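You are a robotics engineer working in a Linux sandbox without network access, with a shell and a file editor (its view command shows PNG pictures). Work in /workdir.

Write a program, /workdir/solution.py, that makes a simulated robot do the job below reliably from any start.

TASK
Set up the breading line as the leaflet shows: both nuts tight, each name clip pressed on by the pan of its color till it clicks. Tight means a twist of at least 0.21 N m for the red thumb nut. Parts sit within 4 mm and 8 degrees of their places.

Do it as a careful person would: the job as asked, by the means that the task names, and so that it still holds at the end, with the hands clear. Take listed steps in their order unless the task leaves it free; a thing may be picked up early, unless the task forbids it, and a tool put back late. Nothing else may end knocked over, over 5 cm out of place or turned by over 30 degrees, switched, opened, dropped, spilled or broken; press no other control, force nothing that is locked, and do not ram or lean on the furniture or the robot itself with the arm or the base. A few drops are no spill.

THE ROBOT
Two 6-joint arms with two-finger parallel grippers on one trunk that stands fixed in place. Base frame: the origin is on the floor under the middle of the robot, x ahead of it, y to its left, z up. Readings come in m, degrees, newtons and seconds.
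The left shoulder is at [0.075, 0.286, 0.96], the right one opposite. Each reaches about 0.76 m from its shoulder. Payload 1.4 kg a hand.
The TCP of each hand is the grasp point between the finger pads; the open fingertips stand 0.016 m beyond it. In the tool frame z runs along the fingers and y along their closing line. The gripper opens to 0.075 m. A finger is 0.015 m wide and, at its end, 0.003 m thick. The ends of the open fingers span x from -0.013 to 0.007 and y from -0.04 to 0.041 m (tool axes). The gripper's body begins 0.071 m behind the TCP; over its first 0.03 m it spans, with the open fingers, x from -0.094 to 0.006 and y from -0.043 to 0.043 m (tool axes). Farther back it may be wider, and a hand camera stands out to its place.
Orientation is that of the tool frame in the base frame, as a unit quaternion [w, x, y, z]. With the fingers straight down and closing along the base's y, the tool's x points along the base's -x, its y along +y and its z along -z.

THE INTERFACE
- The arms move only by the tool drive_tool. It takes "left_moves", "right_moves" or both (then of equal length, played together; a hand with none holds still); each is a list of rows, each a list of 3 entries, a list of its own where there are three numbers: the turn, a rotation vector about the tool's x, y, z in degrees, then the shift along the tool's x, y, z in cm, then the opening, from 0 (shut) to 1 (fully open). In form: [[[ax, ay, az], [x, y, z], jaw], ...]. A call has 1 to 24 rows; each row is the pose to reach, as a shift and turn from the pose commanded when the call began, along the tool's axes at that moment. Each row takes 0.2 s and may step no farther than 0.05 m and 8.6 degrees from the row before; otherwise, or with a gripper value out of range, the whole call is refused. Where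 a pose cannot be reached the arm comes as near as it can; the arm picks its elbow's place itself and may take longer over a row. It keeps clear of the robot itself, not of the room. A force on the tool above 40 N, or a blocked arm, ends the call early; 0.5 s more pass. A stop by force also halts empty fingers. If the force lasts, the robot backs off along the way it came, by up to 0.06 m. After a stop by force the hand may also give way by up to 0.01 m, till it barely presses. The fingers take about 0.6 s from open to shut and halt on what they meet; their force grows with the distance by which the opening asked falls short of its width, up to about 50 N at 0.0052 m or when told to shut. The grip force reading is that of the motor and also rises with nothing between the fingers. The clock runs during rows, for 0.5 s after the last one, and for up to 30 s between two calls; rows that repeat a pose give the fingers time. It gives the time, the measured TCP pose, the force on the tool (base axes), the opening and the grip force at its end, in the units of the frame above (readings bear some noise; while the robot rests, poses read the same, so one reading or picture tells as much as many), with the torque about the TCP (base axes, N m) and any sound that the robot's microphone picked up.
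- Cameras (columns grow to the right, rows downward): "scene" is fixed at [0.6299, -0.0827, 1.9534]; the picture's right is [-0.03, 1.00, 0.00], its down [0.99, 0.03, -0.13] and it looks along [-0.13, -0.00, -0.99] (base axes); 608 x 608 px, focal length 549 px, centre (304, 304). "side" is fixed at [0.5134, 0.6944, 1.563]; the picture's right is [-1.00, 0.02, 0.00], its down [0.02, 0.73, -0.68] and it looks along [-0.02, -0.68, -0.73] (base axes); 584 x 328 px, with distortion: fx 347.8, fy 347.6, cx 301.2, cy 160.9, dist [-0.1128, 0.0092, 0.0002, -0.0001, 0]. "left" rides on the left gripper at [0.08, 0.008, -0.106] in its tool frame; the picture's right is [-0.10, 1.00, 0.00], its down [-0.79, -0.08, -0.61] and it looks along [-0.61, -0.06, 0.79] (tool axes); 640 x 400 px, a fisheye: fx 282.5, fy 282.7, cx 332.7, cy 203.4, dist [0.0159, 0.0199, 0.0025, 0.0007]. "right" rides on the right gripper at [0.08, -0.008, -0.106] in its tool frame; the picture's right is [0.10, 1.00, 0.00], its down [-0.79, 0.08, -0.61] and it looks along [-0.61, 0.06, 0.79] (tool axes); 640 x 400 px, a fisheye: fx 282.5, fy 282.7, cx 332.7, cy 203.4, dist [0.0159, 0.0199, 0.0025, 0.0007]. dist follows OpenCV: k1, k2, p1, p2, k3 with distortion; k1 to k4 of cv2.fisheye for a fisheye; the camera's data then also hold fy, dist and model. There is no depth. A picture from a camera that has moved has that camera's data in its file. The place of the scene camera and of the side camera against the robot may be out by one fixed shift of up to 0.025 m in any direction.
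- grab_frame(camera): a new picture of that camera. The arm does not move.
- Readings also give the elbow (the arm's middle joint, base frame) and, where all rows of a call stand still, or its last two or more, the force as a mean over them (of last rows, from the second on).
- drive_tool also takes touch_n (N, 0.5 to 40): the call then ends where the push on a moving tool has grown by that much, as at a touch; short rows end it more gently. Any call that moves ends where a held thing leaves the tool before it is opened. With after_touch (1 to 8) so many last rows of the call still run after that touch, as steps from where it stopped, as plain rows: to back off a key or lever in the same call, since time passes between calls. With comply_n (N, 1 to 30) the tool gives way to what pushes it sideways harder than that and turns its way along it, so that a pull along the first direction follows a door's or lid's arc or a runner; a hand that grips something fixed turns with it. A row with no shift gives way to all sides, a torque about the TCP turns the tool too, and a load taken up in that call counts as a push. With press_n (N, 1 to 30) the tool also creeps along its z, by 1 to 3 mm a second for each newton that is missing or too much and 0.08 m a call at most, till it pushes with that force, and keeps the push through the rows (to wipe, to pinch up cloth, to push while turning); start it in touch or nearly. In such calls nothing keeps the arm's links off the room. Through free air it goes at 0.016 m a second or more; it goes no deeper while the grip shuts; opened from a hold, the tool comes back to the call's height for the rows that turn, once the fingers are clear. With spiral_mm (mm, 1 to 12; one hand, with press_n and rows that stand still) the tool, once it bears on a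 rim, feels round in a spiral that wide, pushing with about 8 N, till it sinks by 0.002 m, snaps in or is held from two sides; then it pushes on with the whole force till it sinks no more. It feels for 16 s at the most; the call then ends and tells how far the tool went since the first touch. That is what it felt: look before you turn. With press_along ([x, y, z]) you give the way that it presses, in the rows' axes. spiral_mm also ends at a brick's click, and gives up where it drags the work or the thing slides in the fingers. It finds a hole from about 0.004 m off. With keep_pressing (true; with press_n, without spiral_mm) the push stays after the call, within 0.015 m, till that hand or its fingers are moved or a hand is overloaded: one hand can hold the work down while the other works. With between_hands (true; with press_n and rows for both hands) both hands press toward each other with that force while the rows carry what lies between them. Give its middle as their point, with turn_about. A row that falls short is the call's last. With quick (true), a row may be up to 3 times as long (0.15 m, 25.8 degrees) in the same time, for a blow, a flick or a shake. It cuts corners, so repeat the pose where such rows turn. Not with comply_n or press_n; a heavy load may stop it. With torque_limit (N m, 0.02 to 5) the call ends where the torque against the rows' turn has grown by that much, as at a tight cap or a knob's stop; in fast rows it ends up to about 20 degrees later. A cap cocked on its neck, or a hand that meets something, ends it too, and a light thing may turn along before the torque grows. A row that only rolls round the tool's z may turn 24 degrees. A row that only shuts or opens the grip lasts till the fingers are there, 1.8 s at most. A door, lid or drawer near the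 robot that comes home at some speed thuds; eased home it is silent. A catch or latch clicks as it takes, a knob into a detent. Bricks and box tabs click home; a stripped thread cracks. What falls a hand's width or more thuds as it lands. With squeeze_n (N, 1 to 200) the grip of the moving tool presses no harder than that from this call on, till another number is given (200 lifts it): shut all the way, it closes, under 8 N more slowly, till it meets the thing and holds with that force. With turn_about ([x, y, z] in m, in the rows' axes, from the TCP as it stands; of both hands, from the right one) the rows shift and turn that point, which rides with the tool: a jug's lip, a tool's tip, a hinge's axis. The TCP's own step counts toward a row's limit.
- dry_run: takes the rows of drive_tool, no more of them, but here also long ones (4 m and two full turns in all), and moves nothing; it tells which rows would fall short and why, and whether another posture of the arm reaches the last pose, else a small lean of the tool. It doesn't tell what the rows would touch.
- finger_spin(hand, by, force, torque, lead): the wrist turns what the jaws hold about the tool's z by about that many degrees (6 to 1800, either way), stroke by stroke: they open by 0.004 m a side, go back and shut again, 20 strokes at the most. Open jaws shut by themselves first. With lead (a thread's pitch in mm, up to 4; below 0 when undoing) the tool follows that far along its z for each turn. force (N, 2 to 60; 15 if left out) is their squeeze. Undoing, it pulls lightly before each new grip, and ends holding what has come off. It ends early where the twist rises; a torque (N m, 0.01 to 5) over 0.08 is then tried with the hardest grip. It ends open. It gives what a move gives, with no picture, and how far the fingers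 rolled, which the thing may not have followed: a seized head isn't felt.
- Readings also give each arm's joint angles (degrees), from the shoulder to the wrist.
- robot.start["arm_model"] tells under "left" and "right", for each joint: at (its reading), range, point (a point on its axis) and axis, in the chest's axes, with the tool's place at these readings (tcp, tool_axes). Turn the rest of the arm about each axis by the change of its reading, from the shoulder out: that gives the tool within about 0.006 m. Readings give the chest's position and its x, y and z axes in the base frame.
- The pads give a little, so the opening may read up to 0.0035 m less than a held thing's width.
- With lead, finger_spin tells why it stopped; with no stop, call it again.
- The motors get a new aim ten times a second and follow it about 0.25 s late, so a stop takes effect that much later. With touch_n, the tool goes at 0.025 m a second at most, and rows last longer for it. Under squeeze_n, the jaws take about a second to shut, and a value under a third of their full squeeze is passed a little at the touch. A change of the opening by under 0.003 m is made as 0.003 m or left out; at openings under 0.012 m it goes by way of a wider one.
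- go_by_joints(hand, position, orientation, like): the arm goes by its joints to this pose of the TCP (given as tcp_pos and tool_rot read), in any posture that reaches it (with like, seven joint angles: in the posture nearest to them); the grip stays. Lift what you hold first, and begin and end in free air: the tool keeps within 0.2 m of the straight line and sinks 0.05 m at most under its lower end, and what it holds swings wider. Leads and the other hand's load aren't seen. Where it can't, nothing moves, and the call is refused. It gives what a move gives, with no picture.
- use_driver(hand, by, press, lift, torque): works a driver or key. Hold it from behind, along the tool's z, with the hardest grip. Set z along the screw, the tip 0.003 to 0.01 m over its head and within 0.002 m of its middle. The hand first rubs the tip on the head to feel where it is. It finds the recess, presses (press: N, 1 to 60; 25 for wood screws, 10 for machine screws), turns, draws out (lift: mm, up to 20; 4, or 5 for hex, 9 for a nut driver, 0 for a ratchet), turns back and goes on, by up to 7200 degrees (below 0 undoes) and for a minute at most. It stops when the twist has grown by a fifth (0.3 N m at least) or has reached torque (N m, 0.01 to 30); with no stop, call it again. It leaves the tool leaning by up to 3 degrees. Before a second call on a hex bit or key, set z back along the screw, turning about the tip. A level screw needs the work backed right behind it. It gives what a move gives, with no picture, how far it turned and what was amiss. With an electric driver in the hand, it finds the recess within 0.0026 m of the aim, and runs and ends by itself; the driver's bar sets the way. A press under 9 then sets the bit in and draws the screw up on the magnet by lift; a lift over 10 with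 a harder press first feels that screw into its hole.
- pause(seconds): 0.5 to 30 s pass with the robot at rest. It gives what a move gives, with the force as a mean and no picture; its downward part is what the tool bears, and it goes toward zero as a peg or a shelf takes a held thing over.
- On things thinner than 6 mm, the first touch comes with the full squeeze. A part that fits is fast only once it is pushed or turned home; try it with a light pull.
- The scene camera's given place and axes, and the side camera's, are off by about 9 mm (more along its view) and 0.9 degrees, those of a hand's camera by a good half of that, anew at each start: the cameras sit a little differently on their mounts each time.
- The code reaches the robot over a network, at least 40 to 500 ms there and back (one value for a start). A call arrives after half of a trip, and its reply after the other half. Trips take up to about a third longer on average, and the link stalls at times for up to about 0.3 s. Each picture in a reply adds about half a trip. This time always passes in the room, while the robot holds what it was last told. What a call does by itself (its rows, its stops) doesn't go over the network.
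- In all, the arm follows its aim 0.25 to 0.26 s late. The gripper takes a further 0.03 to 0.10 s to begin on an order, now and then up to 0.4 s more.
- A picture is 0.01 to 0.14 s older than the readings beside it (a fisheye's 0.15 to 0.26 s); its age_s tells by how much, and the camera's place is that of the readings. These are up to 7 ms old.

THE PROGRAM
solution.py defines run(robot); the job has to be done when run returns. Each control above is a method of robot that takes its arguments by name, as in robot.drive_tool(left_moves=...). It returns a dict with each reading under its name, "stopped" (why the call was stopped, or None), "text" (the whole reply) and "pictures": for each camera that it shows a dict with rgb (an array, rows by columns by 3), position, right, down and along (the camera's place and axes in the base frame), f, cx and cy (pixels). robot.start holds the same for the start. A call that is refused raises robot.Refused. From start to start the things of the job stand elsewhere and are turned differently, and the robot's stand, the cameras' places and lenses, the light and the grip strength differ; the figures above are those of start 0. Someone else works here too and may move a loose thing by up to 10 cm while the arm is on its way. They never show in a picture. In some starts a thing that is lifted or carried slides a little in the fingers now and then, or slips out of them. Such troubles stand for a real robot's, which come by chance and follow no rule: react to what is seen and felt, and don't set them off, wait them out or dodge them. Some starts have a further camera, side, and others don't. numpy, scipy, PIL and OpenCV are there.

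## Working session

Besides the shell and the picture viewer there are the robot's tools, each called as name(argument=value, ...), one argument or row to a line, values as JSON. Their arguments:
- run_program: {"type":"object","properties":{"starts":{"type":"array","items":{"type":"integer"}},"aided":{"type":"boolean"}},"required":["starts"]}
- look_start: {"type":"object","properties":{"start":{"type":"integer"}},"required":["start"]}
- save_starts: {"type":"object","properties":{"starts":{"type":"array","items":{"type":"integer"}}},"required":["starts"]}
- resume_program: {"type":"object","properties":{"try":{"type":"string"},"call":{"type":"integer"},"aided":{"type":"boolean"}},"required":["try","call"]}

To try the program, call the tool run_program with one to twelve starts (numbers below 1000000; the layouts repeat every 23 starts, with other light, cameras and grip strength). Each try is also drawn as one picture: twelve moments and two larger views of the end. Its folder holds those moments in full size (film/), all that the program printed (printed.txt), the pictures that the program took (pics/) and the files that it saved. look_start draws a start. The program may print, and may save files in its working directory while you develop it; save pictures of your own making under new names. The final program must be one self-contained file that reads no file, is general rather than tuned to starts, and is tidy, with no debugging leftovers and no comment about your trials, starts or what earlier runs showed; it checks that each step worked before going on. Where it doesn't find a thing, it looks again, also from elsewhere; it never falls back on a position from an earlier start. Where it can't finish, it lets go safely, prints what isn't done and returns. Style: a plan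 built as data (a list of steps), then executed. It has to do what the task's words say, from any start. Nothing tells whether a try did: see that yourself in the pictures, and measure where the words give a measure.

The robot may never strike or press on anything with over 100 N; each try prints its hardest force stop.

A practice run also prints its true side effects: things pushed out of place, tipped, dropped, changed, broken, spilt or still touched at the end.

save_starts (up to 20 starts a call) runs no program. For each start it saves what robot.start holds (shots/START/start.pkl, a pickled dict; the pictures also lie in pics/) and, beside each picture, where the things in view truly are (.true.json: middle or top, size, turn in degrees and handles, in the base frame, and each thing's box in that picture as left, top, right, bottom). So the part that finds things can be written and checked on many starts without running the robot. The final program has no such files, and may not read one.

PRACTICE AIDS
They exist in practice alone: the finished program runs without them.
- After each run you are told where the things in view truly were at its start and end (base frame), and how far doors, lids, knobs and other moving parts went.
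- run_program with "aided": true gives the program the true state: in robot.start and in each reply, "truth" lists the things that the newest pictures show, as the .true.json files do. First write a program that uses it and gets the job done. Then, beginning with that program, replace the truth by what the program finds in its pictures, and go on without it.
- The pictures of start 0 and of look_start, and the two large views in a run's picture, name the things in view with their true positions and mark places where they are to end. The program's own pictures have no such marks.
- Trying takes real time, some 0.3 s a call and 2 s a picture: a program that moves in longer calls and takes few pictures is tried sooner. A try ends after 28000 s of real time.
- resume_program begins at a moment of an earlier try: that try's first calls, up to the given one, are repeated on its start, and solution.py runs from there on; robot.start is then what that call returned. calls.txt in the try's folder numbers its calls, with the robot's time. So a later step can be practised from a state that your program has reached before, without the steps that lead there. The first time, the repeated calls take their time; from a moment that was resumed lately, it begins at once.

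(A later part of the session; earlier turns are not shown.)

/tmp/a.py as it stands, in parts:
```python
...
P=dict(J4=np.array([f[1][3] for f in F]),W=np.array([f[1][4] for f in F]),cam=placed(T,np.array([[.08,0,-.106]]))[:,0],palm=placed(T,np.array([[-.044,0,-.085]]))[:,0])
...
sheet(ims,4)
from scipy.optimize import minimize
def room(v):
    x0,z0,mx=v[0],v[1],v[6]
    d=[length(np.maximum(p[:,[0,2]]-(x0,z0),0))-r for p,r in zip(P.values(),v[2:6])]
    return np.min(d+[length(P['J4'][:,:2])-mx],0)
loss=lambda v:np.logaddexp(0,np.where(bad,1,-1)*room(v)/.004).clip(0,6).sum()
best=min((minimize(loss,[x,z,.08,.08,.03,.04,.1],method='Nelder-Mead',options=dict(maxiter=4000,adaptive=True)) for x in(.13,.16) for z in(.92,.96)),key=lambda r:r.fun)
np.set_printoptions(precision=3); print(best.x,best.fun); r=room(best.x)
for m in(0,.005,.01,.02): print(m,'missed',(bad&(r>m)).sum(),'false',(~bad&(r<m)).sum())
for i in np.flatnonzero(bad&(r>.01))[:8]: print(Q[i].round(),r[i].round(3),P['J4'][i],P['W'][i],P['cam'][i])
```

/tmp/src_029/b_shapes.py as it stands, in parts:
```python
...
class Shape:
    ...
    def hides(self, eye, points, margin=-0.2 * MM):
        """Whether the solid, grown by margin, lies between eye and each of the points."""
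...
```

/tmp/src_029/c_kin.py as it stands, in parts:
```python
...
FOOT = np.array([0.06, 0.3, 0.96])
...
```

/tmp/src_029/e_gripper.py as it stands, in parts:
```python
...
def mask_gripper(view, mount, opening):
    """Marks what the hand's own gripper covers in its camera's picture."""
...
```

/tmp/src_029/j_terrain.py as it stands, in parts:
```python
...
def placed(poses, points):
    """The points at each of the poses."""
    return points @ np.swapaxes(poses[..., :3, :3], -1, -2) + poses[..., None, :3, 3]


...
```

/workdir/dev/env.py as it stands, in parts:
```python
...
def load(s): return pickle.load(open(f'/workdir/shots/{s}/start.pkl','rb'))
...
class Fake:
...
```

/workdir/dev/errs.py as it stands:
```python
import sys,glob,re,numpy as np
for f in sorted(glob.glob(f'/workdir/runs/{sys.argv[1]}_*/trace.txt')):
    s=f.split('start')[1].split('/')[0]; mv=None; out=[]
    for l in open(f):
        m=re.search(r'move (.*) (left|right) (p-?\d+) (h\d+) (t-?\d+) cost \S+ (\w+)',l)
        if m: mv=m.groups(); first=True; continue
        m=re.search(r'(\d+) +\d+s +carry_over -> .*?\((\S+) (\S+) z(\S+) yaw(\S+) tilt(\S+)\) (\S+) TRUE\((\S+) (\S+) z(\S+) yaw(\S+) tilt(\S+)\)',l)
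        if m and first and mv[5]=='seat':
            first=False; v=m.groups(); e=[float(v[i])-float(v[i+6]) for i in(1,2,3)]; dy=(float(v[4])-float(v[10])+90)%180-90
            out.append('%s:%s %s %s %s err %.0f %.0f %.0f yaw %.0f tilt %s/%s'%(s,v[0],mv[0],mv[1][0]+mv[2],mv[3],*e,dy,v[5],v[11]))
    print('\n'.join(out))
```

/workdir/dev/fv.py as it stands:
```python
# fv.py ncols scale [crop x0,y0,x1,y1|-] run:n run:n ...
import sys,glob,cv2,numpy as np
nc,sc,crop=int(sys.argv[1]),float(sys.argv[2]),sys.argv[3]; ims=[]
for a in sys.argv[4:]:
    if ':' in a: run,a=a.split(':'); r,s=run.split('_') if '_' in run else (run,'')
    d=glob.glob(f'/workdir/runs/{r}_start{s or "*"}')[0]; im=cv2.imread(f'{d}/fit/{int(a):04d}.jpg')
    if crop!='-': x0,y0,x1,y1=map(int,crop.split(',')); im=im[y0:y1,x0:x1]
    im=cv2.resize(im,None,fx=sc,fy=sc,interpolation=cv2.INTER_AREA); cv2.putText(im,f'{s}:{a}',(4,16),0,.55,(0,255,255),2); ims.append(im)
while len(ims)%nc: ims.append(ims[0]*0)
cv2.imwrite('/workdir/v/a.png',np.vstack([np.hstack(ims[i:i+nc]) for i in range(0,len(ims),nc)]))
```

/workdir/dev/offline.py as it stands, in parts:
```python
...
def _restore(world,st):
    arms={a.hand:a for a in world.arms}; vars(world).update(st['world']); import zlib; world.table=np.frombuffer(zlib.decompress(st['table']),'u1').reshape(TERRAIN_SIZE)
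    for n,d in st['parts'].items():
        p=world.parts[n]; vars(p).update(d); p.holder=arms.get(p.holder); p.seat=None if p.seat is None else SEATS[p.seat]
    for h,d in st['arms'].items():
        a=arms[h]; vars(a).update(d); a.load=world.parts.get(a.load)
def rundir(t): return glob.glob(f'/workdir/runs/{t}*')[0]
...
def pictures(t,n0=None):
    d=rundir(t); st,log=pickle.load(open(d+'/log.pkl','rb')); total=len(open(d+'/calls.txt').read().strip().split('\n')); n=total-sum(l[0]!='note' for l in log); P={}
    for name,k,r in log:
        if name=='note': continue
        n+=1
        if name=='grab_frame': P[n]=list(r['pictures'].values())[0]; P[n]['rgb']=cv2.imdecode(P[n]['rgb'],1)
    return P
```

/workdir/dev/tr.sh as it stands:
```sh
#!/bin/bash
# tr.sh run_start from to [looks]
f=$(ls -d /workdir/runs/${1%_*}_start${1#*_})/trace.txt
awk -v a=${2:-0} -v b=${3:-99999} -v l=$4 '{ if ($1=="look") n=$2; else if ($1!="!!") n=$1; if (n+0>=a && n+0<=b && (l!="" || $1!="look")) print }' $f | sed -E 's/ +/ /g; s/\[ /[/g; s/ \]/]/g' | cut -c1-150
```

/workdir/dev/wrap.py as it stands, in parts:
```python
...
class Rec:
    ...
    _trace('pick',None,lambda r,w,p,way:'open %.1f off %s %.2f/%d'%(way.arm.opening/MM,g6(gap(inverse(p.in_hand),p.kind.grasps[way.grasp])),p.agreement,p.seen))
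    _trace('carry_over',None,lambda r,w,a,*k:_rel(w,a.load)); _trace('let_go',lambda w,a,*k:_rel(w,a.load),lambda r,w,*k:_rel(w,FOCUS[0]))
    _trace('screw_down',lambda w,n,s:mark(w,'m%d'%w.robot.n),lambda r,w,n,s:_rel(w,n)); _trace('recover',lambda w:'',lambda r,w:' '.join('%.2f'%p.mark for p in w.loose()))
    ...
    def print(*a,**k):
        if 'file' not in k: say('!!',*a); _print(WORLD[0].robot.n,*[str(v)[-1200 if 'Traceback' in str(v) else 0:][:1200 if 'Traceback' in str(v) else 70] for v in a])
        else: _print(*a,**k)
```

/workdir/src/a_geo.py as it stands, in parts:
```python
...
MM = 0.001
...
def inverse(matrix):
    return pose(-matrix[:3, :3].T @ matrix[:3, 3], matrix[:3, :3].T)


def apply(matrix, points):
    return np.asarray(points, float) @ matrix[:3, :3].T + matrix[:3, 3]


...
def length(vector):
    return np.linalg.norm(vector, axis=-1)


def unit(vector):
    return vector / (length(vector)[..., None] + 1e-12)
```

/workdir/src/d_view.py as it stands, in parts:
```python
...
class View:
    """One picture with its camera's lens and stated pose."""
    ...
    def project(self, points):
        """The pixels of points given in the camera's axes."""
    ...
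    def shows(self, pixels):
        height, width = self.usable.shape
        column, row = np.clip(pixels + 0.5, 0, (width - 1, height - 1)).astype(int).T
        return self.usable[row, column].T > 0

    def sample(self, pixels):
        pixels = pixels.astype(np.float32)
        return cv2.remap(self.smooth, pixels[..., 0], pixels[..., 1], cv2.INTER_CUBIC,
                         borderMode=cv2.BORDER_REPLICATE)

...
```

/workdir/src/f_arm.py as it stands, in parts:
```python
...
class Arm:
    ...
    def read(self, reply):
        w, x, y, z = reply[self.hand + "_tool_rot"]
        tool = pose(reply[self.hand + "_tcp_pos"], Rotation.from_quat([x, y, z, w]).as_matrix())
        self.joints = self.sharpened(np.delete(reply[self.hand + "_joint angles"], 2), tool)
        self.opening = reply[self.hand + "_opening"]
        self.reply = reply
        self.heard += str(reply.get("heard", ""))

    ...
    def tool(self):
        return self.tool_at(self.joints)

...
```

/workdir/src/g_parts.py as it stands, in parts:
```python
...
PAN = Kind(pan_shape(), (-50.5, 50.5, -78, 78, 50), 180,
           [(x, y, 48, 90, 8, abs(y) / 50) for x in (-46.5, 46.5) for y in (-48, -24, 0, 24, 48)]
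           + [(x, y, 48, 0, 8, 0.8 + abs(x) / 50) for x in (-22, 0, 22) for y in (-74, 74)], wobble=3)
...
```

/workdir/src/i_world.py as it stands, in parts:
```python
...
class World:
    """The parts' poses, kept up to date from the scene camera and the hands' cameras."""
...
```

```bash
cd /workdir; export OMP_NUM_THREADS=1; python - <<'E'
s=open('/tmp/a.py').read(); s=s[:s.index('ims=[]')]+'''
from scipy.optimize import differential_evolution as de
def room(v):
    d=[length(np.maximum(P[k][:,[0,2]]-(v[0],v[1]),0))-r for k,r in zip(('J4','W','cam'),v[2:5])]
    return np.min(d+[length(P['cam']-FOOT)-v[5]],0)
loss=lambda v:np.logaddexp(0,np.where(bad,1,-1)*room(v)/.003).clip(0,6).sum()
best=de(loss,[(.1,.22),(.85,.99),(0,.12),(0,.12),(0,.08),(0,.15)],seed=0,maxiter=150,tol=1e-3)
np.set_printoptions(precision=3); print(best.x,best.fun); r=room(best.x)
for m in(0,.005,.01,.02): print(m,'missed',(bad&(r>m)).sum(),'false',(~bad&(r<m)).sum())
for i in np.flatnonzero(bad&(r>.008))[:6]: print(Q[i].round(),r[i].round(3),P['J4'][i],P['W'][i],P['cam'][i],P['palm'][i])
'''; exec(s)
E
```

```text
[0.167 0.85  0.076 0.01  0.018 0.095] 311.52968716079283
0 missed 54 false 15
0.005 missed 46 false 29
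0.01 missed 41 false 50
0.02 missed 38 false 100
[ 51.   9. 140.  13.  73. -42.] 0.049 [0.209 0.115 1.041] [0.223 0.098 0.971] [0.232 0.186 0.865] [0.22  0.065 0.896]
[ 60.  23. 140.  28. 104. -51.] 0.055 [0.187 0.081 0.986] [0.18  0.093 0.914] [0.231 0.219 0.893] [0.189 0.115 0.836]
[ 64.  44. 105.  51. 100. -25.] 0.05 [ 0.229 -0.041  0.97 ] [ 0.218 -0.018  0.901] [0.219 0.119 0.892] [0.218 0.013 0.826]
[ 48.   1. 147.  31.  79. -80.] 0.091 [0.197 0.146 1.049] [0.198 0.145 0.975] [0.267 0.23  0.892] [0.188 0.132 0.896]
[ 67.  35.  96.  29.  84. -16.] 0.044 [ 0.211 -0.065  1.06 ] [ 0.221 -0.088  0.991] [0.212 0.007 0.891] [ 0.223 -0.116  0.914]
[-26. -67. 170.  21.  77.  -9.] 0.009 [0.086 0.313 1.064] [0.14  0.34  1.023] [0.123 0.337 0.886] [0.207 0.352 0.978]
```

```bash
cd /workdir; export OMP_NUM_THREADS=1; python - <<'E'
s=open('/tmp/a.py').read(); s=s[:s.index('ims=[]')]+'''
from scipy.optimize import minimize
ok=Q[:,1]>-30; T,bad,Q=T[ok],bad[ok],Q[ok]
def room(v):
    p=placed(T,np.array([[-.044,v[6],v[5]],[-.044,-v[6],v[5]],[-.044,0,v[7]],[.08,0,-.106]]))
    return (length(np.maximum(p[...,[0,2]]-v[:2],0))-v[[2,2,3,4]]).min(1)
loss=lambda v:np.logaddexp(0,np.where(bad,1,-1)*room(v)/.003).clip(0,6).sum()
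best=min((minimize(loss,[x,z,.05,.06,.02,-.085,.04,-.2],method='Nelder-Mead',options=dict(maxiter=3000,adaptive=True)) for x in(.14,.165) for z in(.86,.9,.93)),key=lambda r:r.fun)
np.set_printoptions(precision=3); print(best.x,best.fun,bad.sum()); r=room(best.x)
for m in(0,.005,.01,.02): print(m,'missed',(bad&(r>m)).sum(),'false',(~bad&(r<m)).sum())
for i in np.flatnonzero(bad&(r>.008))[:6]: print(Q[i].round(),r[i].round(3))
'''; exec(s)
E
```

```text
[ 0.166  0.851  0.065  0.052  0.015 -0.055  0.    -0.122] 72.21178592138362 177
0 missed 15 false 15
0.005 missed 5 false 31
0.01 missed 2 false 48
0.02 missed 1 false 117
[ 69.  47.  77.  52. 139.  84.] 0.009
[ 34. -29. 146.  39. 100.  20.] 0.074
[ 52.   1. 135.  38.  89.  -9.] 0.01
[ 63.  25. 107.  27.  61. -51.] 0.012
```

```bash
cd /workdir; python dev/errs.py 035 | sed 's/ yaw / y/; s/ tilt / t/'; grep -h "feel_in" runs/035_*/trace.txt | sed -E 's/.*-> (\S+) legs ([0-9]+) ([a-z]+ ?[a-z]*).*/\3:\1\2/' | sed 's/True//; s/False/F/' | tr '\n' ','
```

```text
0:139 guard lp50 h0 err 1 -1 3 y0 t4.7/5
0:181 nut 2 rp50 h4 err -2 3 -0 y24 t1.1/5

14:186 guard lp46 h0 err 1 2 4 y-0 t7.4/7
14:211 nut 1 lp35 h11 err 0 -0 0 y38 t0.3/1
14:294 nut 2 rp35 h7 err -2 3 -1 y76 t1.0/0
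14:385 white pan lp10 h2 err 1 0 -0 y-0 t0.8/1
14:411 orange pan lp28 h7 err 1 2 0 y1 t0.8/1
14:441 yellow pan lp35 h9 err 2 2 -1 y1 t0.5/0
14:462 draining grid rp20 h2 err 1 -1 -2 y0 t0.2/0
14:486 sifting grid rp41 h2 err 1 -1 -2 y0 t0.4/1
14:563 sifting grid lp10 h2 err 1 -1 -0 y0 t0.8/2
14:588 bridge 2 rp28 h0 err 1 0 1 y0 t0.2/0
14:611 bridge 1 rp35 h0 err 1 0 0 y-0 t0.4/1
14:641 starch clip lp0 h0 err 1 0 0 y0 t0.7/0
14:684 crumbs clip rp28 h0 err 1 1 1 y-0 t0.7/1
14:737 egg clip rp20 h0 err 1 1 1 y-0 t0.6/1
14:772 cup rp20 h11 err -1 1 0 y4 t1.0/1

22:248 guard lp50 h0 err 2 6 4 y-1 t11.4/11
22:281 nut 1 lp35 h9 err 1 2 0 y89 t1.6/1
22:336 nut 2 rp41 h9 err -1 2 -1 y-59 t0.9/1
22:437 white pan lp20 h2 err -0 0 2 y-1 t1.3/1
22:462 orange pan lp35 h1 err -0 2 0 y0 t0.3/0
22:492 yellow pan lp50 h15 err -4 -0 1 y-3 t1.4/1
7:99 guard lp41 h0 err 1 6 5 y-0 t11.5/11
7:124 nut 2 lp41 h1 err 2 1 -0 y-2 t0.6/0
7:160 nut 1 rp46 h2 err -1 0 -0 y-21 t0.4/1
7:193 white pan lp28 h2 err 0 0 -0 y-0 t0.7/0
7:235 orange pan lp35 h13 err -0 -0 -2 y-1 t0.3/0
7:272 yellow pan lp50 h9 err 9 -12 -2 y-6 t0.4/0
guard :7,nut :2,guard :0,nut :2,nut :F20,nut :5,white pan:0,orange pan:0,yellow pan:0,draining grid:0,sifting grid:F0,sifting grid:F1,sifting grid:F1,sifting grid:F0,sifting grid:0,bridge :0,bridge :0,starch clip:2,crumbs clip:11,egg clip:3,cup :0,guard :0,nut :10,nut :F20,nut :9,white pan:0,orange pan:0,yellow pan:F0,yellow pan:F0,yellow pan:F0,yellow pan:F20,guard :0,nut :5,nut :2,white pan:0,orange pan:1,yellow pan:F0,yellow pan:F0,yellow pan:F0,yellow pan:F0,
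```

```bash
cd /workdir; T(){ dev/tr.sh $1 $2 $3 $4 | sed -E 's/\[[^]]*\] frame [0-9./]+//; s/carry_over/co/' | cut -c1-118; }; T 035_14 486 500 l | head -5; T 035_22 492 500 l | head -4; T 035_7 198 210 l | head -8; T 035_7 255 275 l | tail -8;  python dev/fv.py 3 0.5 200,100,1080,750 035_14:489 035_22:492 495 035_7:272 035_14:228 035_22:213
```

```text
 look 486  sifting grid 0.55/415
 486 987s co -> sifting grid (-104.6 -1.2 z66.9 yaw-179.8 tilt0.4) 0.55/415 TRUE(-106 -0 z69 yaw-180 tilt1)
 look 488  sifting grid 0.14/7
 488 992s feel_in -> False legs 0 sifting grid (-106.4 -0.2 z19.2 yaw179.9 tilt0.7) 0.14/7 TRUE(-107 1 z22 yaw-180 til
 look 492  sifting grid 0.56/416
 look 492  yellow pan 0.77/220
 492 1241s co -> yellow pan (-0.4 -0.4 z60.8 yaw179.6 tilt1.4) 0.77/220 TRUE(4 0 z60 yaw-177 tilt1)
 look 494  yellow pan 0.75/222
 494 1245s feel_in -> False legs 0 yellow pan (8.7 12.6 z57.5 yaw179.6 tilt3.5) 0.75/222 TRUE(12 12 z53 yaw-177 tilt4)
 look 199  white pan 0.65/248
 199 503s let_go -> white pan (-104.0 0.3 z10.3 yaw-180.0 tilt0.4) 0.65/248 TRUE(-105 -1 z11 yaw-180 tilt0)
 199 503s move orange pan left p35 h13 t0 cost 2.5 seat
 look 201  orange pan 0.76/292
 look 203  orange pan 0.74/273
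 look 205  orange pan 0.73/254
 look 208  orange pan 0.75/246
 208 524s pick -> open 8.4 off [-1.2 0.2 -1. -5.3 0.4 0.1] 0.75/246
 look 265  yellow pan 0.71/172
 265 659s pick -> open 8.4 off [0.7 -3.8 -1.1 -2.2 5.4 4.7] 0.71/172
 look 268  yellow pan 0.69/172
 look 270  yellow pan 0.69/172
 look 272  yellow pan 0.66/174
 272 676s co -> yellow pan (1.3 -0.3 z62.2 yaw179.7 tilt0.4) 0.66/174 TRUE(-8 12 z64 yaw-174 tilt0)
 look 274  yellow pan 0.70/176
 274 680s feel_in -> False legs 0 yellow pan (7.7 11.8 z52.1 yaw-180.0 tilt3.2) 0.70/176 TRUE(-2 23 z50 yaw-173 tilt6)[ WARN:0@0.008] global loadsave.cpp:275 findDecoder imread_('/workdir/runs/035_start14/fit/0489.jpg'): can't open/read file: check file path/integrity
Traceback (most recent call last):
  File "/workdir/dev/fv.py", line 7, in <module>
    if crop!='-': x0,y0,x1,y1=map(int,crop.split(',')); im=im[y0:y1,x0:x1]
                                                           ~~^^^^^^^^^^^^^
TypeError: 'NoneType' object is not subscriptable
```

```bash
cd /workdir; python dev/fv.py 3 0.5 200,100,1080,750 035_14:488 035_22:492 035_7:263 272 208 035_14:228; dev/tr.sh 035_7 209 216 | cut -c1-130 | head -4;  dev/tr.sh 035_14 221 262 | cut -c1-100; dev/tr.sh 035_22 195 218 | cut -c1-100
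```

```text
 210 530s recover 
 216 543s recover -> 0.86 0.81 0.83 0.76 0.82 0.77 0.77 0.81 0.86 0.84
 216 543s move orange pan left p35 h13 t0 cost 2.5 seat
 221 472s let_go -> nut 1 (-108.6 98.9 z70.8 yaw45.0 tilt0.7) 0.69/62 TRUE(-110 98 z71 yaw7 tilt0)
 221 472s skip screw nut 1 (-108.6 98.9 z70.8 yaw45.0 tilt0.7) 0.69/62 TRUE(-110 98 z71 yaw7 tilt0)
 221 472s move nut 2 left p20 h6 t0 cost 7.0 spot 0.31 0.06 0.74
!! thumb nuts: the nut 2 is not where it was expected
 228 487s recover 
 234 501s recover -> 0.86 0.85 0.82 0.72 0.73 0.83 0.79 0.84 0.83 0.83 0.89 0.54
 234 501s move nut 2 left p20 h7 t0 cost 6.8 spot 0.31 0.06 0.74
!! thumb nuts: the nut 2 is not where it was expected
 241 523s recover 
 247 537s recover -> 0.86 0.85 0.83 0.72 0.73 0.83 0.79 0.85 0.83 0.84 0.89 0.54
 247 537s move nut 2 left p20 h6 t0 cost 7.1 spot 0.31 0.06 0.74
 259 568s pick -> open 25.9 off [0.1 -0. 0.3 -0.2 0. 0.] 0.40/21
 205 569s tow_frame -> 0.537 0.045 -85.0 0.68 TRUE 0.539 0.027 -86
 205 569s move guard left p50 h0 t0 cost 7.2 seat
!! splash guard: the fingers did not close on the guard
 217 606s recover [ WARN:0@0.018] global loadsave.cpp:275 findDecoder imread_('/workdir/runs/035_start7/fit/0263.jpg'): can't open/read file: check file path/integrity
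Traceback (most recent call last):
  File "/workdir/dev/fv.py", line 7, in <module>
    if crop!='-': x0,y0,x1,y1=map(int,crop.split(',')); im=im[y0:y1,x0:x1]
                                                           ~~^^^^^^^^^^^^^
TypeError: 'NoneType' object is not subscriptable
```

View /workdir/v/a.png

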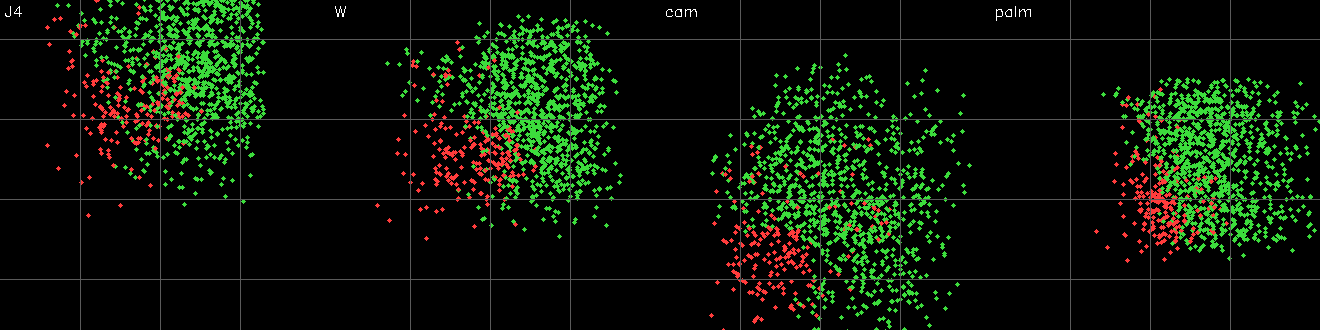

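```bash
cd /workdir; python - <<'E'
s=open('dev/fv.py').read()
s=s.replace("im=cv2.imread(f'{d}/fit/{int(a):04d}.jpg')","a=max(n for n in (int(f[-8:-4]) for f in glob.glob(d+'/fit/*.jpg')) if n<=int(a)); im=cv2.imread(f'{d}/fit/{a:04d}.jpg')")
open('dev/fv.py','w').write(s)
E
python dev/fv.py 3 0.5 200,100,1080,750 035_14:488 035_22:492 035_7:263 272 035_14:228 035_22:216
```

```text
(no output)
```

View /workdir/v/a.png

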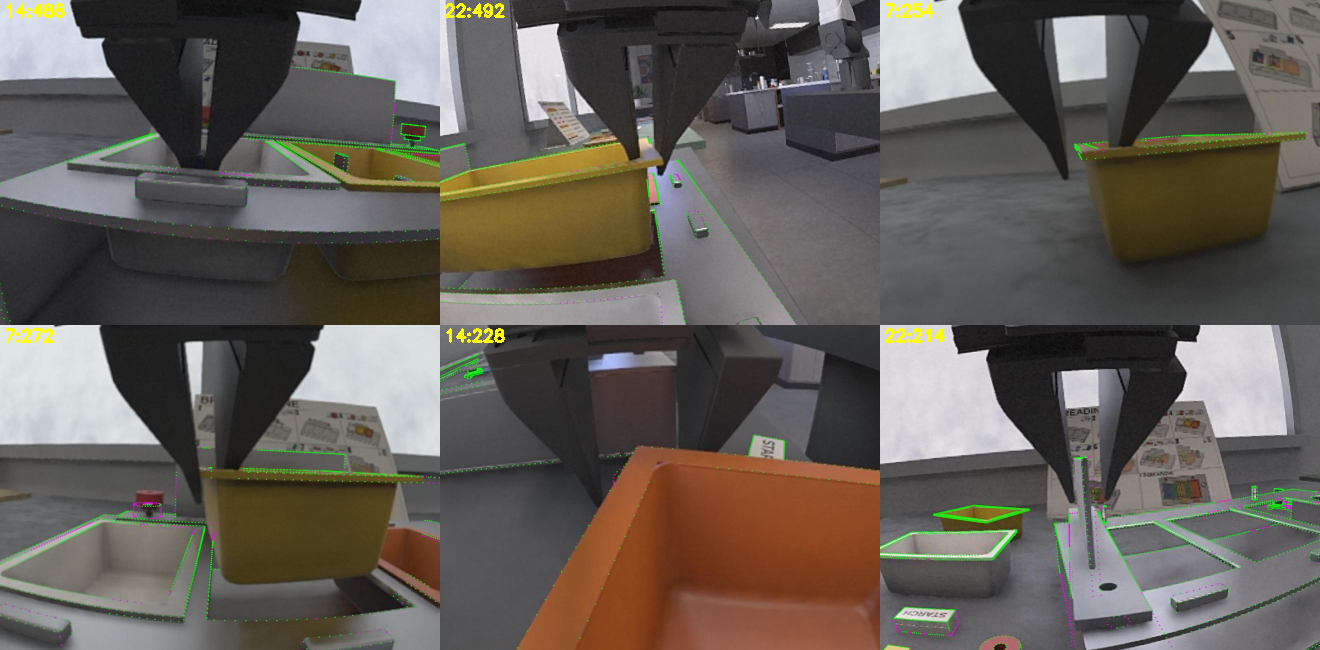

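```bash
cd /workdir; export OMP_NUM_THREADS=1 OPENBLAS_NUM_THREADS=1; cat > /tmp/b.py <<'E'
exec(open('/workdir/dev/offline.py').read())
out=[]
for run in ('035_start14','035_start22','035_start7'):
    d=rundir(run); S,L=pickle.load(open(d+'/states.pkl','rb')); P=pictures(run); W=World(Fake(load(0)))
    for n,hand,b,a in L[::2]:
        _restore(W,pickle.loads(a)); arm=W.arms[hand=='right']; cam=arm.tool@arm.mount; v=None
        for p in W.parts.values():
            if p.kind is not PAN or p.carrier or p.agreement<0.75 or p.seen<120: continue
            e=apply(inverse(p.pose),cam[:3,3]); el=np.degrees(np.arctan2(e[2],length(e[:2])))
            if not 15<el<50 or length(e)>0.3: continue
            if v is None: v=View(P[n]); mask_gripper(v,arm.mount,arm.opening)
            for ax,half,ln in ((0,38.5,50),(1,65,25)):
                if abs(e[ax])<half*MM+.06: continue
                s=np.sign(e[ax]); sc=[]
                for dd in np.arange(-6,6.1,.25):
                    pts=np.zeros((20,3)); pts[:,ax]=s*(half+dd)*MM; pts[:,1-ax]=np.linspace(-ln,ln,20)*MM; w=apply(p.pose,pts)
                    hid=np.any([q.shape.hides(apply(inverse(q.pose),cam[:3,3]),apply(inverse(q.pose),w)) for q in W.parts.values() if q is not p],0)
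                    px=v.project(apply(inverse(cam),w)); ok=v.shows(px)&~hid; t=unit(px[-1]-px[0]); nn=np.array([t[1],-t[0]])
                    sc.append(length((v.sample((px+nn*.7)[None])-v.sample((px-nn*.7)[None]))[0]).mean() if ok.all() else 0)
                if max(sc)>8 and min(sc)>0: out.append((ax,el,half-6+.25*np.argmax(sc)))
out=np.array(out)
for ax in(0,1):
    for lo in(15,25,35):
        o=out[(out[:,0]==ax)&(out[:,1]>lo)&(out[:,1]<lo+10+5*(lo==35))]
        if len(o): print(ax,lo,len(o),np.percentile(o[:,2],(25,50,75)))
E
python /tmp/b.py; python - <<'E'
import pickle
log=[l for l in pickle.load(open('/workdir/runs/035_start22/log.pkl','rb'))[1] if l[0]!='note']
for i in range(213,218): d=log[i-1][2]; print(i,log[i-1][0],d.get('left_opening'),d.get('left_grasp_force'),[ (o['centre'],o['yaw'],o['tilt']) for o in d.get('truth',[]) if 'guard' in o['name']])
E
```

```text
0 15 2 [34.38 34.5  34.62]
0 35 3 [38.88 39.25 39.38]
1 25 3 [65.62 66.25 67.  ]
1 35 2 [66.81 66.88 66.94]
213 drive_tool 0.0155 0.1 [([0.565, 0.167, 0.835], -1.0, 0)]
214 grab_frame None None [([0.565, 0.167, 0.835], -1.0, 0)]
215 drive_tool 0.0155 0.0 [([0.565, 0.167, 0.835], -1.0, 0)]
216 drive_tool 0.0155 0.1 [([0.565, 0.167, 0.835], -1.0, 0)]
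217 drive_tool 0.0 36.6 [([0.565, 0.167, 0.835], -1.0, 0)]
```

```bash
cd /workdir; ls; wc -l src/*.py; cat src/a_geo.py src/b_shapes.py src/c_kin.py
```

```text
cams.pkl
crop.py
dev
fits6.pkl
leaf.pkl
mo.py
mont.py
pics
rect.py
runs
shots
solution.py
src
start0
t.py
v
   92 src/a_geo.py
   98 src/b_shapes.py
   54 src/c_kin.py
  213 src/d_view.py
   49 src/e_gripper.py
  225 src/f_arm.py
  128 src/g_parts.py
   97 src/h_find.py
  152 src/i_world.py
   56 src/j_terrain.py
  210 src/k_choose.py
  264 src/l_handle.py
  131 src/m_plan.py
 1769 total
"""Sets up the breading line as its leaflet shows, with two soft arms and their cameras."""
import collections
import copy
import functools
import itertools

import cv2
import numpy as np
from scipy.linalg import block_diag
from scipy.spatial.transform import Rotation

MM = 0.001
DEG = np.pi / 180
TABLE = 0.74
EX, EY, EZ = np.eye(3)


# ---------------------------------------------------------------- geometry

def turn(vector):
    """The rotation matrix of a rotation vector in radians."""
    return cv2.Rodrigues(np.asarray(vector, float))[0]


def turn_vector(matrix):
    return Rotation.from_matrix(matrix).as_rotvec()


def rot_x(degrees):
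    return turn(EX * degrees * DEG)


def rot_y(degrees):
    return turn(EY * degrees * DEG)


def rot_z(degrees):
    return turn(EZ * degrees * DEG)


def pose(position=(0, 0, 0), rotation=np.eye(3)):
    matrix = np.eye(4)
    matrix[:3, :3], matrix[:3, 3] = rotation, position
    return matrix


def flat_pose(x, y, yaw, z=TABLE):
    return pose((x, y, z), rot_z(yaw))


def inverse(matrix):
    return pose(-matrix[:3, :3].T @ matrix[:3, 3], matrix[:3, :3].T)


def apply(matrix, points):
    return np.asarray(points, float) @ matrix[:3, :3].T + matrix[:3, 3]


def nudge(matrix, step):
    """The pose shifted by step[:3] and turned about its own origin by step[3:], in outer axes."""
    return pose(matrix[:3, 3] + step[:3], turn(step[3:]) @ matrix[:3, :3])


def raised(matrix, height):
    return pose(matrix[:3, 3] + EZ * height, matrix[:3, :3])


def gap(target, start):
    """The step that nudges start onto target."""
    return np.r_[target[:3, 3] - start[:3, 3], turn_vector(target[:3, :3] @ start[:3, :3].T)]


def yaw_of(matrix):
    return np.arctan2(matrix[1, 0], matrix[0, 0]) / DEG


def tilt_of(matrix):
    return np.arccos(np.clip(matrix[2, 2], -1, 1)) / DEG


def wrap(degrees, period=360):
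    return (degrees + period / 2) % period - period / 2


def length(vector):
    return np.linalg.norm(vector, axis=-1)


def unit(vector):
    return vector / (length(vector)[..., None] + 1e-12)


# ---------------------------------------------------------------- shapes of the parts

def ring(x, y, z, radius, count=32):
    angle = np.linspace(0, 2 * np.pi, count + 1)
    return np.c_[x + radius * np.cos(angle), y + radius * np.sin(angle), np.full(count + 1, z)]


def rounded(half_x, half_y, z, radius):
    """The four straight sides of a rectangle with rounded corners."""
    sides = [[(s * half_x, radius - half_y, z), (s * half_x, half_y - radius, z)] for s in (-1, 1)]
    return sides + [[(radius - half_x, s * half_y, z), (half_x - radius, s * half_y, z)] for s in (-1, 1)]


class Shape:
    """A rigid thing, given in mm: boxes (x0, x1, y0, y1, z0, z1) whose edges show, upright posts
    (x, y, radius, z0, z1), further lines, and blocks that only hide what lies behind them."""

    def __init__(self, boxes=(), posts=(), lines=(), blocks=(), spacing=2.0):
        self.posts = np.reshape(posts, (-1, 5)) * MM
        solids = np.reshape(list(boxes) + list(blocks), (-1, 3, 2)) * MM
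        self.low, self.high = solids[:, :, 0], solids[:, :, 1]
        self.spacing = spacing * MM
        edges = [self._box_edges(box) for box in solids[:len(boxes)]]
        rims = [ring(x, y, z, radius) for x, y, radius, *ends in posts for z in ends]
        for line in list(lines) + rims:
            line = np.array(line) * MM
            edges += [self._samples(a, b) for a, b in zip(line, line[1:])]
        self.points = np.vstack([points for points, _ in edges])
        self.steps = np.vstack([steps for _, steps in edges])
        self.bounds = np.array([self.points.min(0), self.points.max(0)])

    def _samples(self, start, end):
        count = max(1, round(float(length(end - start)) / self.spacing))
        step = (end - start) / count
        return start + np.outer(np.arange(count) + 0.5, step), np.tile(step, (count, 1))

    def _box_edges(self, box):
        """Samples of a box's edges, without those that lie flush with or inside other boxes."""
        points, steps = [], []
        for axis, side_a, side_b in itertools.product(range(3), (0, 1), (0, 1)):
            a, b = (axis + 1) % 3, (axis + 2) % 3
            ends = np.zeros((2, 3))
            ends[:, axis], ends[:, a], ends[:, b] = box[axis], box[a, side_a], box[b, side_b]
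            along, step = self._samples(*ends)
            filled = sum(self.distance(along + 1e-4 * (i * np.eye(3)[a] + j * np.eye(3)[b])) < 0
                         for i in (-1, 1) for j in (-1, 1))
            points.append(along[filled == 1])
            steps.append(step[filled == 1])
        return np.vstack(points), np.vstack(steps)

    def distance(self, points):
        """The distance of points from the solid, below zero inside it."""
        points = points[:, None]
        beyond = np.maximum(self.low - points, points - self.high)
        x, y, radius, bottom, top = self.posts.T
        radial = np.hypot(points[..., 0] - x, points[..., 1] - y) - radius
        axial = np.maximum(bottom - points[..., 2], points[..., 2] - top)
        parts = [length(np.maximum(b, 0)) + np.minimum(b.max(-1), 0)
                 for b in (beyond, np.stack([radial, axial], -1))]
        return np.hstack(parts).min(1)

    def edges(self, eye):
        """Edge samples and their steps, with the outlines of the posts as seen from eye."""
        points, steps = [self.points], [self.steps]
        for x, y, radius, bottom, top in self.posts:
            toward = eye[:2] - (x, y)
            spread = np.arccos(min(1.0, radius / length(toward)))
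            for angle in np.arctan2(toward[1], toward[0]) + np.array([-spread, spread]):
                foot = np.array([x + radius * np.cos(angle), y + radius * np.sin(angle), bottom])
                along, step = self._samples(foot, foot + EZ * (top - bottom))
                points.append(along)
                steps.append(step)
        return np.vstack(points), np.vstack(steps)

    def hides(self, eye, points, margin=-0.2 * MM):
        """Whether the solid, grown by margin, lies between eye and each of the points."""
        rays = points - eye
        rays[np.abs(rays) < 1e-9] = 1e-9
        hidden = np.zeros(len(points), bool)
        near = np.flatnonzero(crosses(eye, rays, self.bounds[:1] - 0.01, self.bounds[1:] + 0.01)[:, 0])
        rays = rays[near]
        hit = crosses(eye, rays, self.low - margin, self.high + margin).any(1)
        for x, y, radius, bottom, top in self.posts:
            spans = np.clip((np.array([[bottom - margin], [top + margin]]) - eye[2]) / rays[:, 2], 0, 1)
            first, last = spans.min(0), spans.max(0)
            offset = eye[:2] - (x, y)
            closest = np.clip(-(rays[:, :2] @ offset) / (rays[:, :2] ** 2).sum(1), first, last)
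            hit |= (last > first) & (length(offset + closest[:, None] * rays[:, :2]) < radius + margin)
        hidden[near] = hit
        return hidden


def crosses(eye, rays, low, high):
    """For each ray from eye and each box, whether the ray enters the box before its own end."""
    a, b = (low - eye) / rays[:, None], (high - eye) / rays[:, None]
    return np.maximum(np.minimum(a, b).max(-1), 0) < np.minimum(np.maximum(a, b).min(-1), 1)


# ---------------------------------------------------------------- kinematics of one arm

SIDE = {"left": 1.0, "right": -1.0}
FOOT = np.array([0.06, 0.3, 0.96])
UPPER_ARM, FOREARM, WRIST = 0.264, np.array([-0.06, 0, 0.245]), 0.074
HAND = np.array([0.044, 0, 0.1663])
JOINT_RANGE = np.array([[-148, 173], [-88, 118], [2, 175], [-88, 88], [2, 178], [-118, 118]], float)
FINGERS_DOWN = np.diag([-1.0, 1.0, -1.0])


def joint_frames(hand, joints):
    """The tool's pose at these joint angles, with a point on each joint's axis and that axis."""
    side = SIDE[hand]
    links = [(FOOT * (1, side, 1), -side * EZ), (0.02 * EX, EY), (UPPER_ARM * EZ, EY),
             (FOREARM, EY), (WRIST * EZ, -side * EX), (0 * EZ, -side * EZ)]
    point, rotation, points, axes = np.zeros(3), np.eye(3), [], []
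    for (offset, axis), angle in zip(links, np.asarray(joints) - (0, 0, 0, 0, 90, 0)):
        point = point + rotation @ offset
        points.append(point)
        axes.append(rotation @ axis)
        rotation = rotation @ turn(axis * angle * DEG)
    return pose(point + rotation @ HAND, rotation), np.array(points), np.array(axes)


def forward(hand, joints):
    return joint_frames(hand, joints)[0]


def tool_jacobian(hand, joints):
    """The tool's shift and turn for one degree of each joint."""
    tool, points, axes = joint_frames(hand, joints)
    return np.hstack([np.cross(axes, tool[:3, 3] - points), axes]).T * DEG


def backward(hand, tool):
    """The joint angles for tool poses (one or many), and how much of the arm's length is to spare."""
    side, rotation = SIDE[hand], tool[..., :3, :3]
    x, y, z = np.moveaxis(tool[..., :3, 3] - rotation @ HAND - FOOT * (1, side, 1), -1, 0)
    swing = np.arctan2(y, x)
    cos, sin = np.cos(swing)[..., None], np.sin(swing)[..., None]
    ahead = cos * rotation[..., 0, :] + sin * rotation[..., 1, :]
    across = cos * rotation[..., 1, :] - sin * rotation[..., 0, :]
    pitch = np.arctan2(ahead[..., 2], rotation[..., 2, 2]) % (2 * np.pi)
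    out, up = np.hypot(x, y) - 0.02 - WRIST * np.sin(pitch), z - WRIST * np.cos(pitch)
    span, forearm = np.hypot(out, up), length(FOREARM)
    bend = np.arccos(np.clip((span ** 2 - UPPER_ARM ** 2 - forearm ** 2) / (2 * UPPER_ARM * forearm), -1, 1))
    shoulder = np.arctan2(out, up) - np.arctan2(forearm * np.sin(bend), UPPER_ARM + forearm * np.cos(bend))
    elbow = bend + np.arctan2(-FOREARM[0], FOREARM[2])
    joints = [-side * swing, shoulder, elbow, pitch - shoulder - elbow,
              np.pi / 2 + side * np.arcsin(np.clip(across[..., 2], -1, 1)),
              -side * np.arctan2(across[..., 0], across[..., 1])]
    return np.stack(joints, -1) / DEG, UPPER_ARM + forearm - span
```

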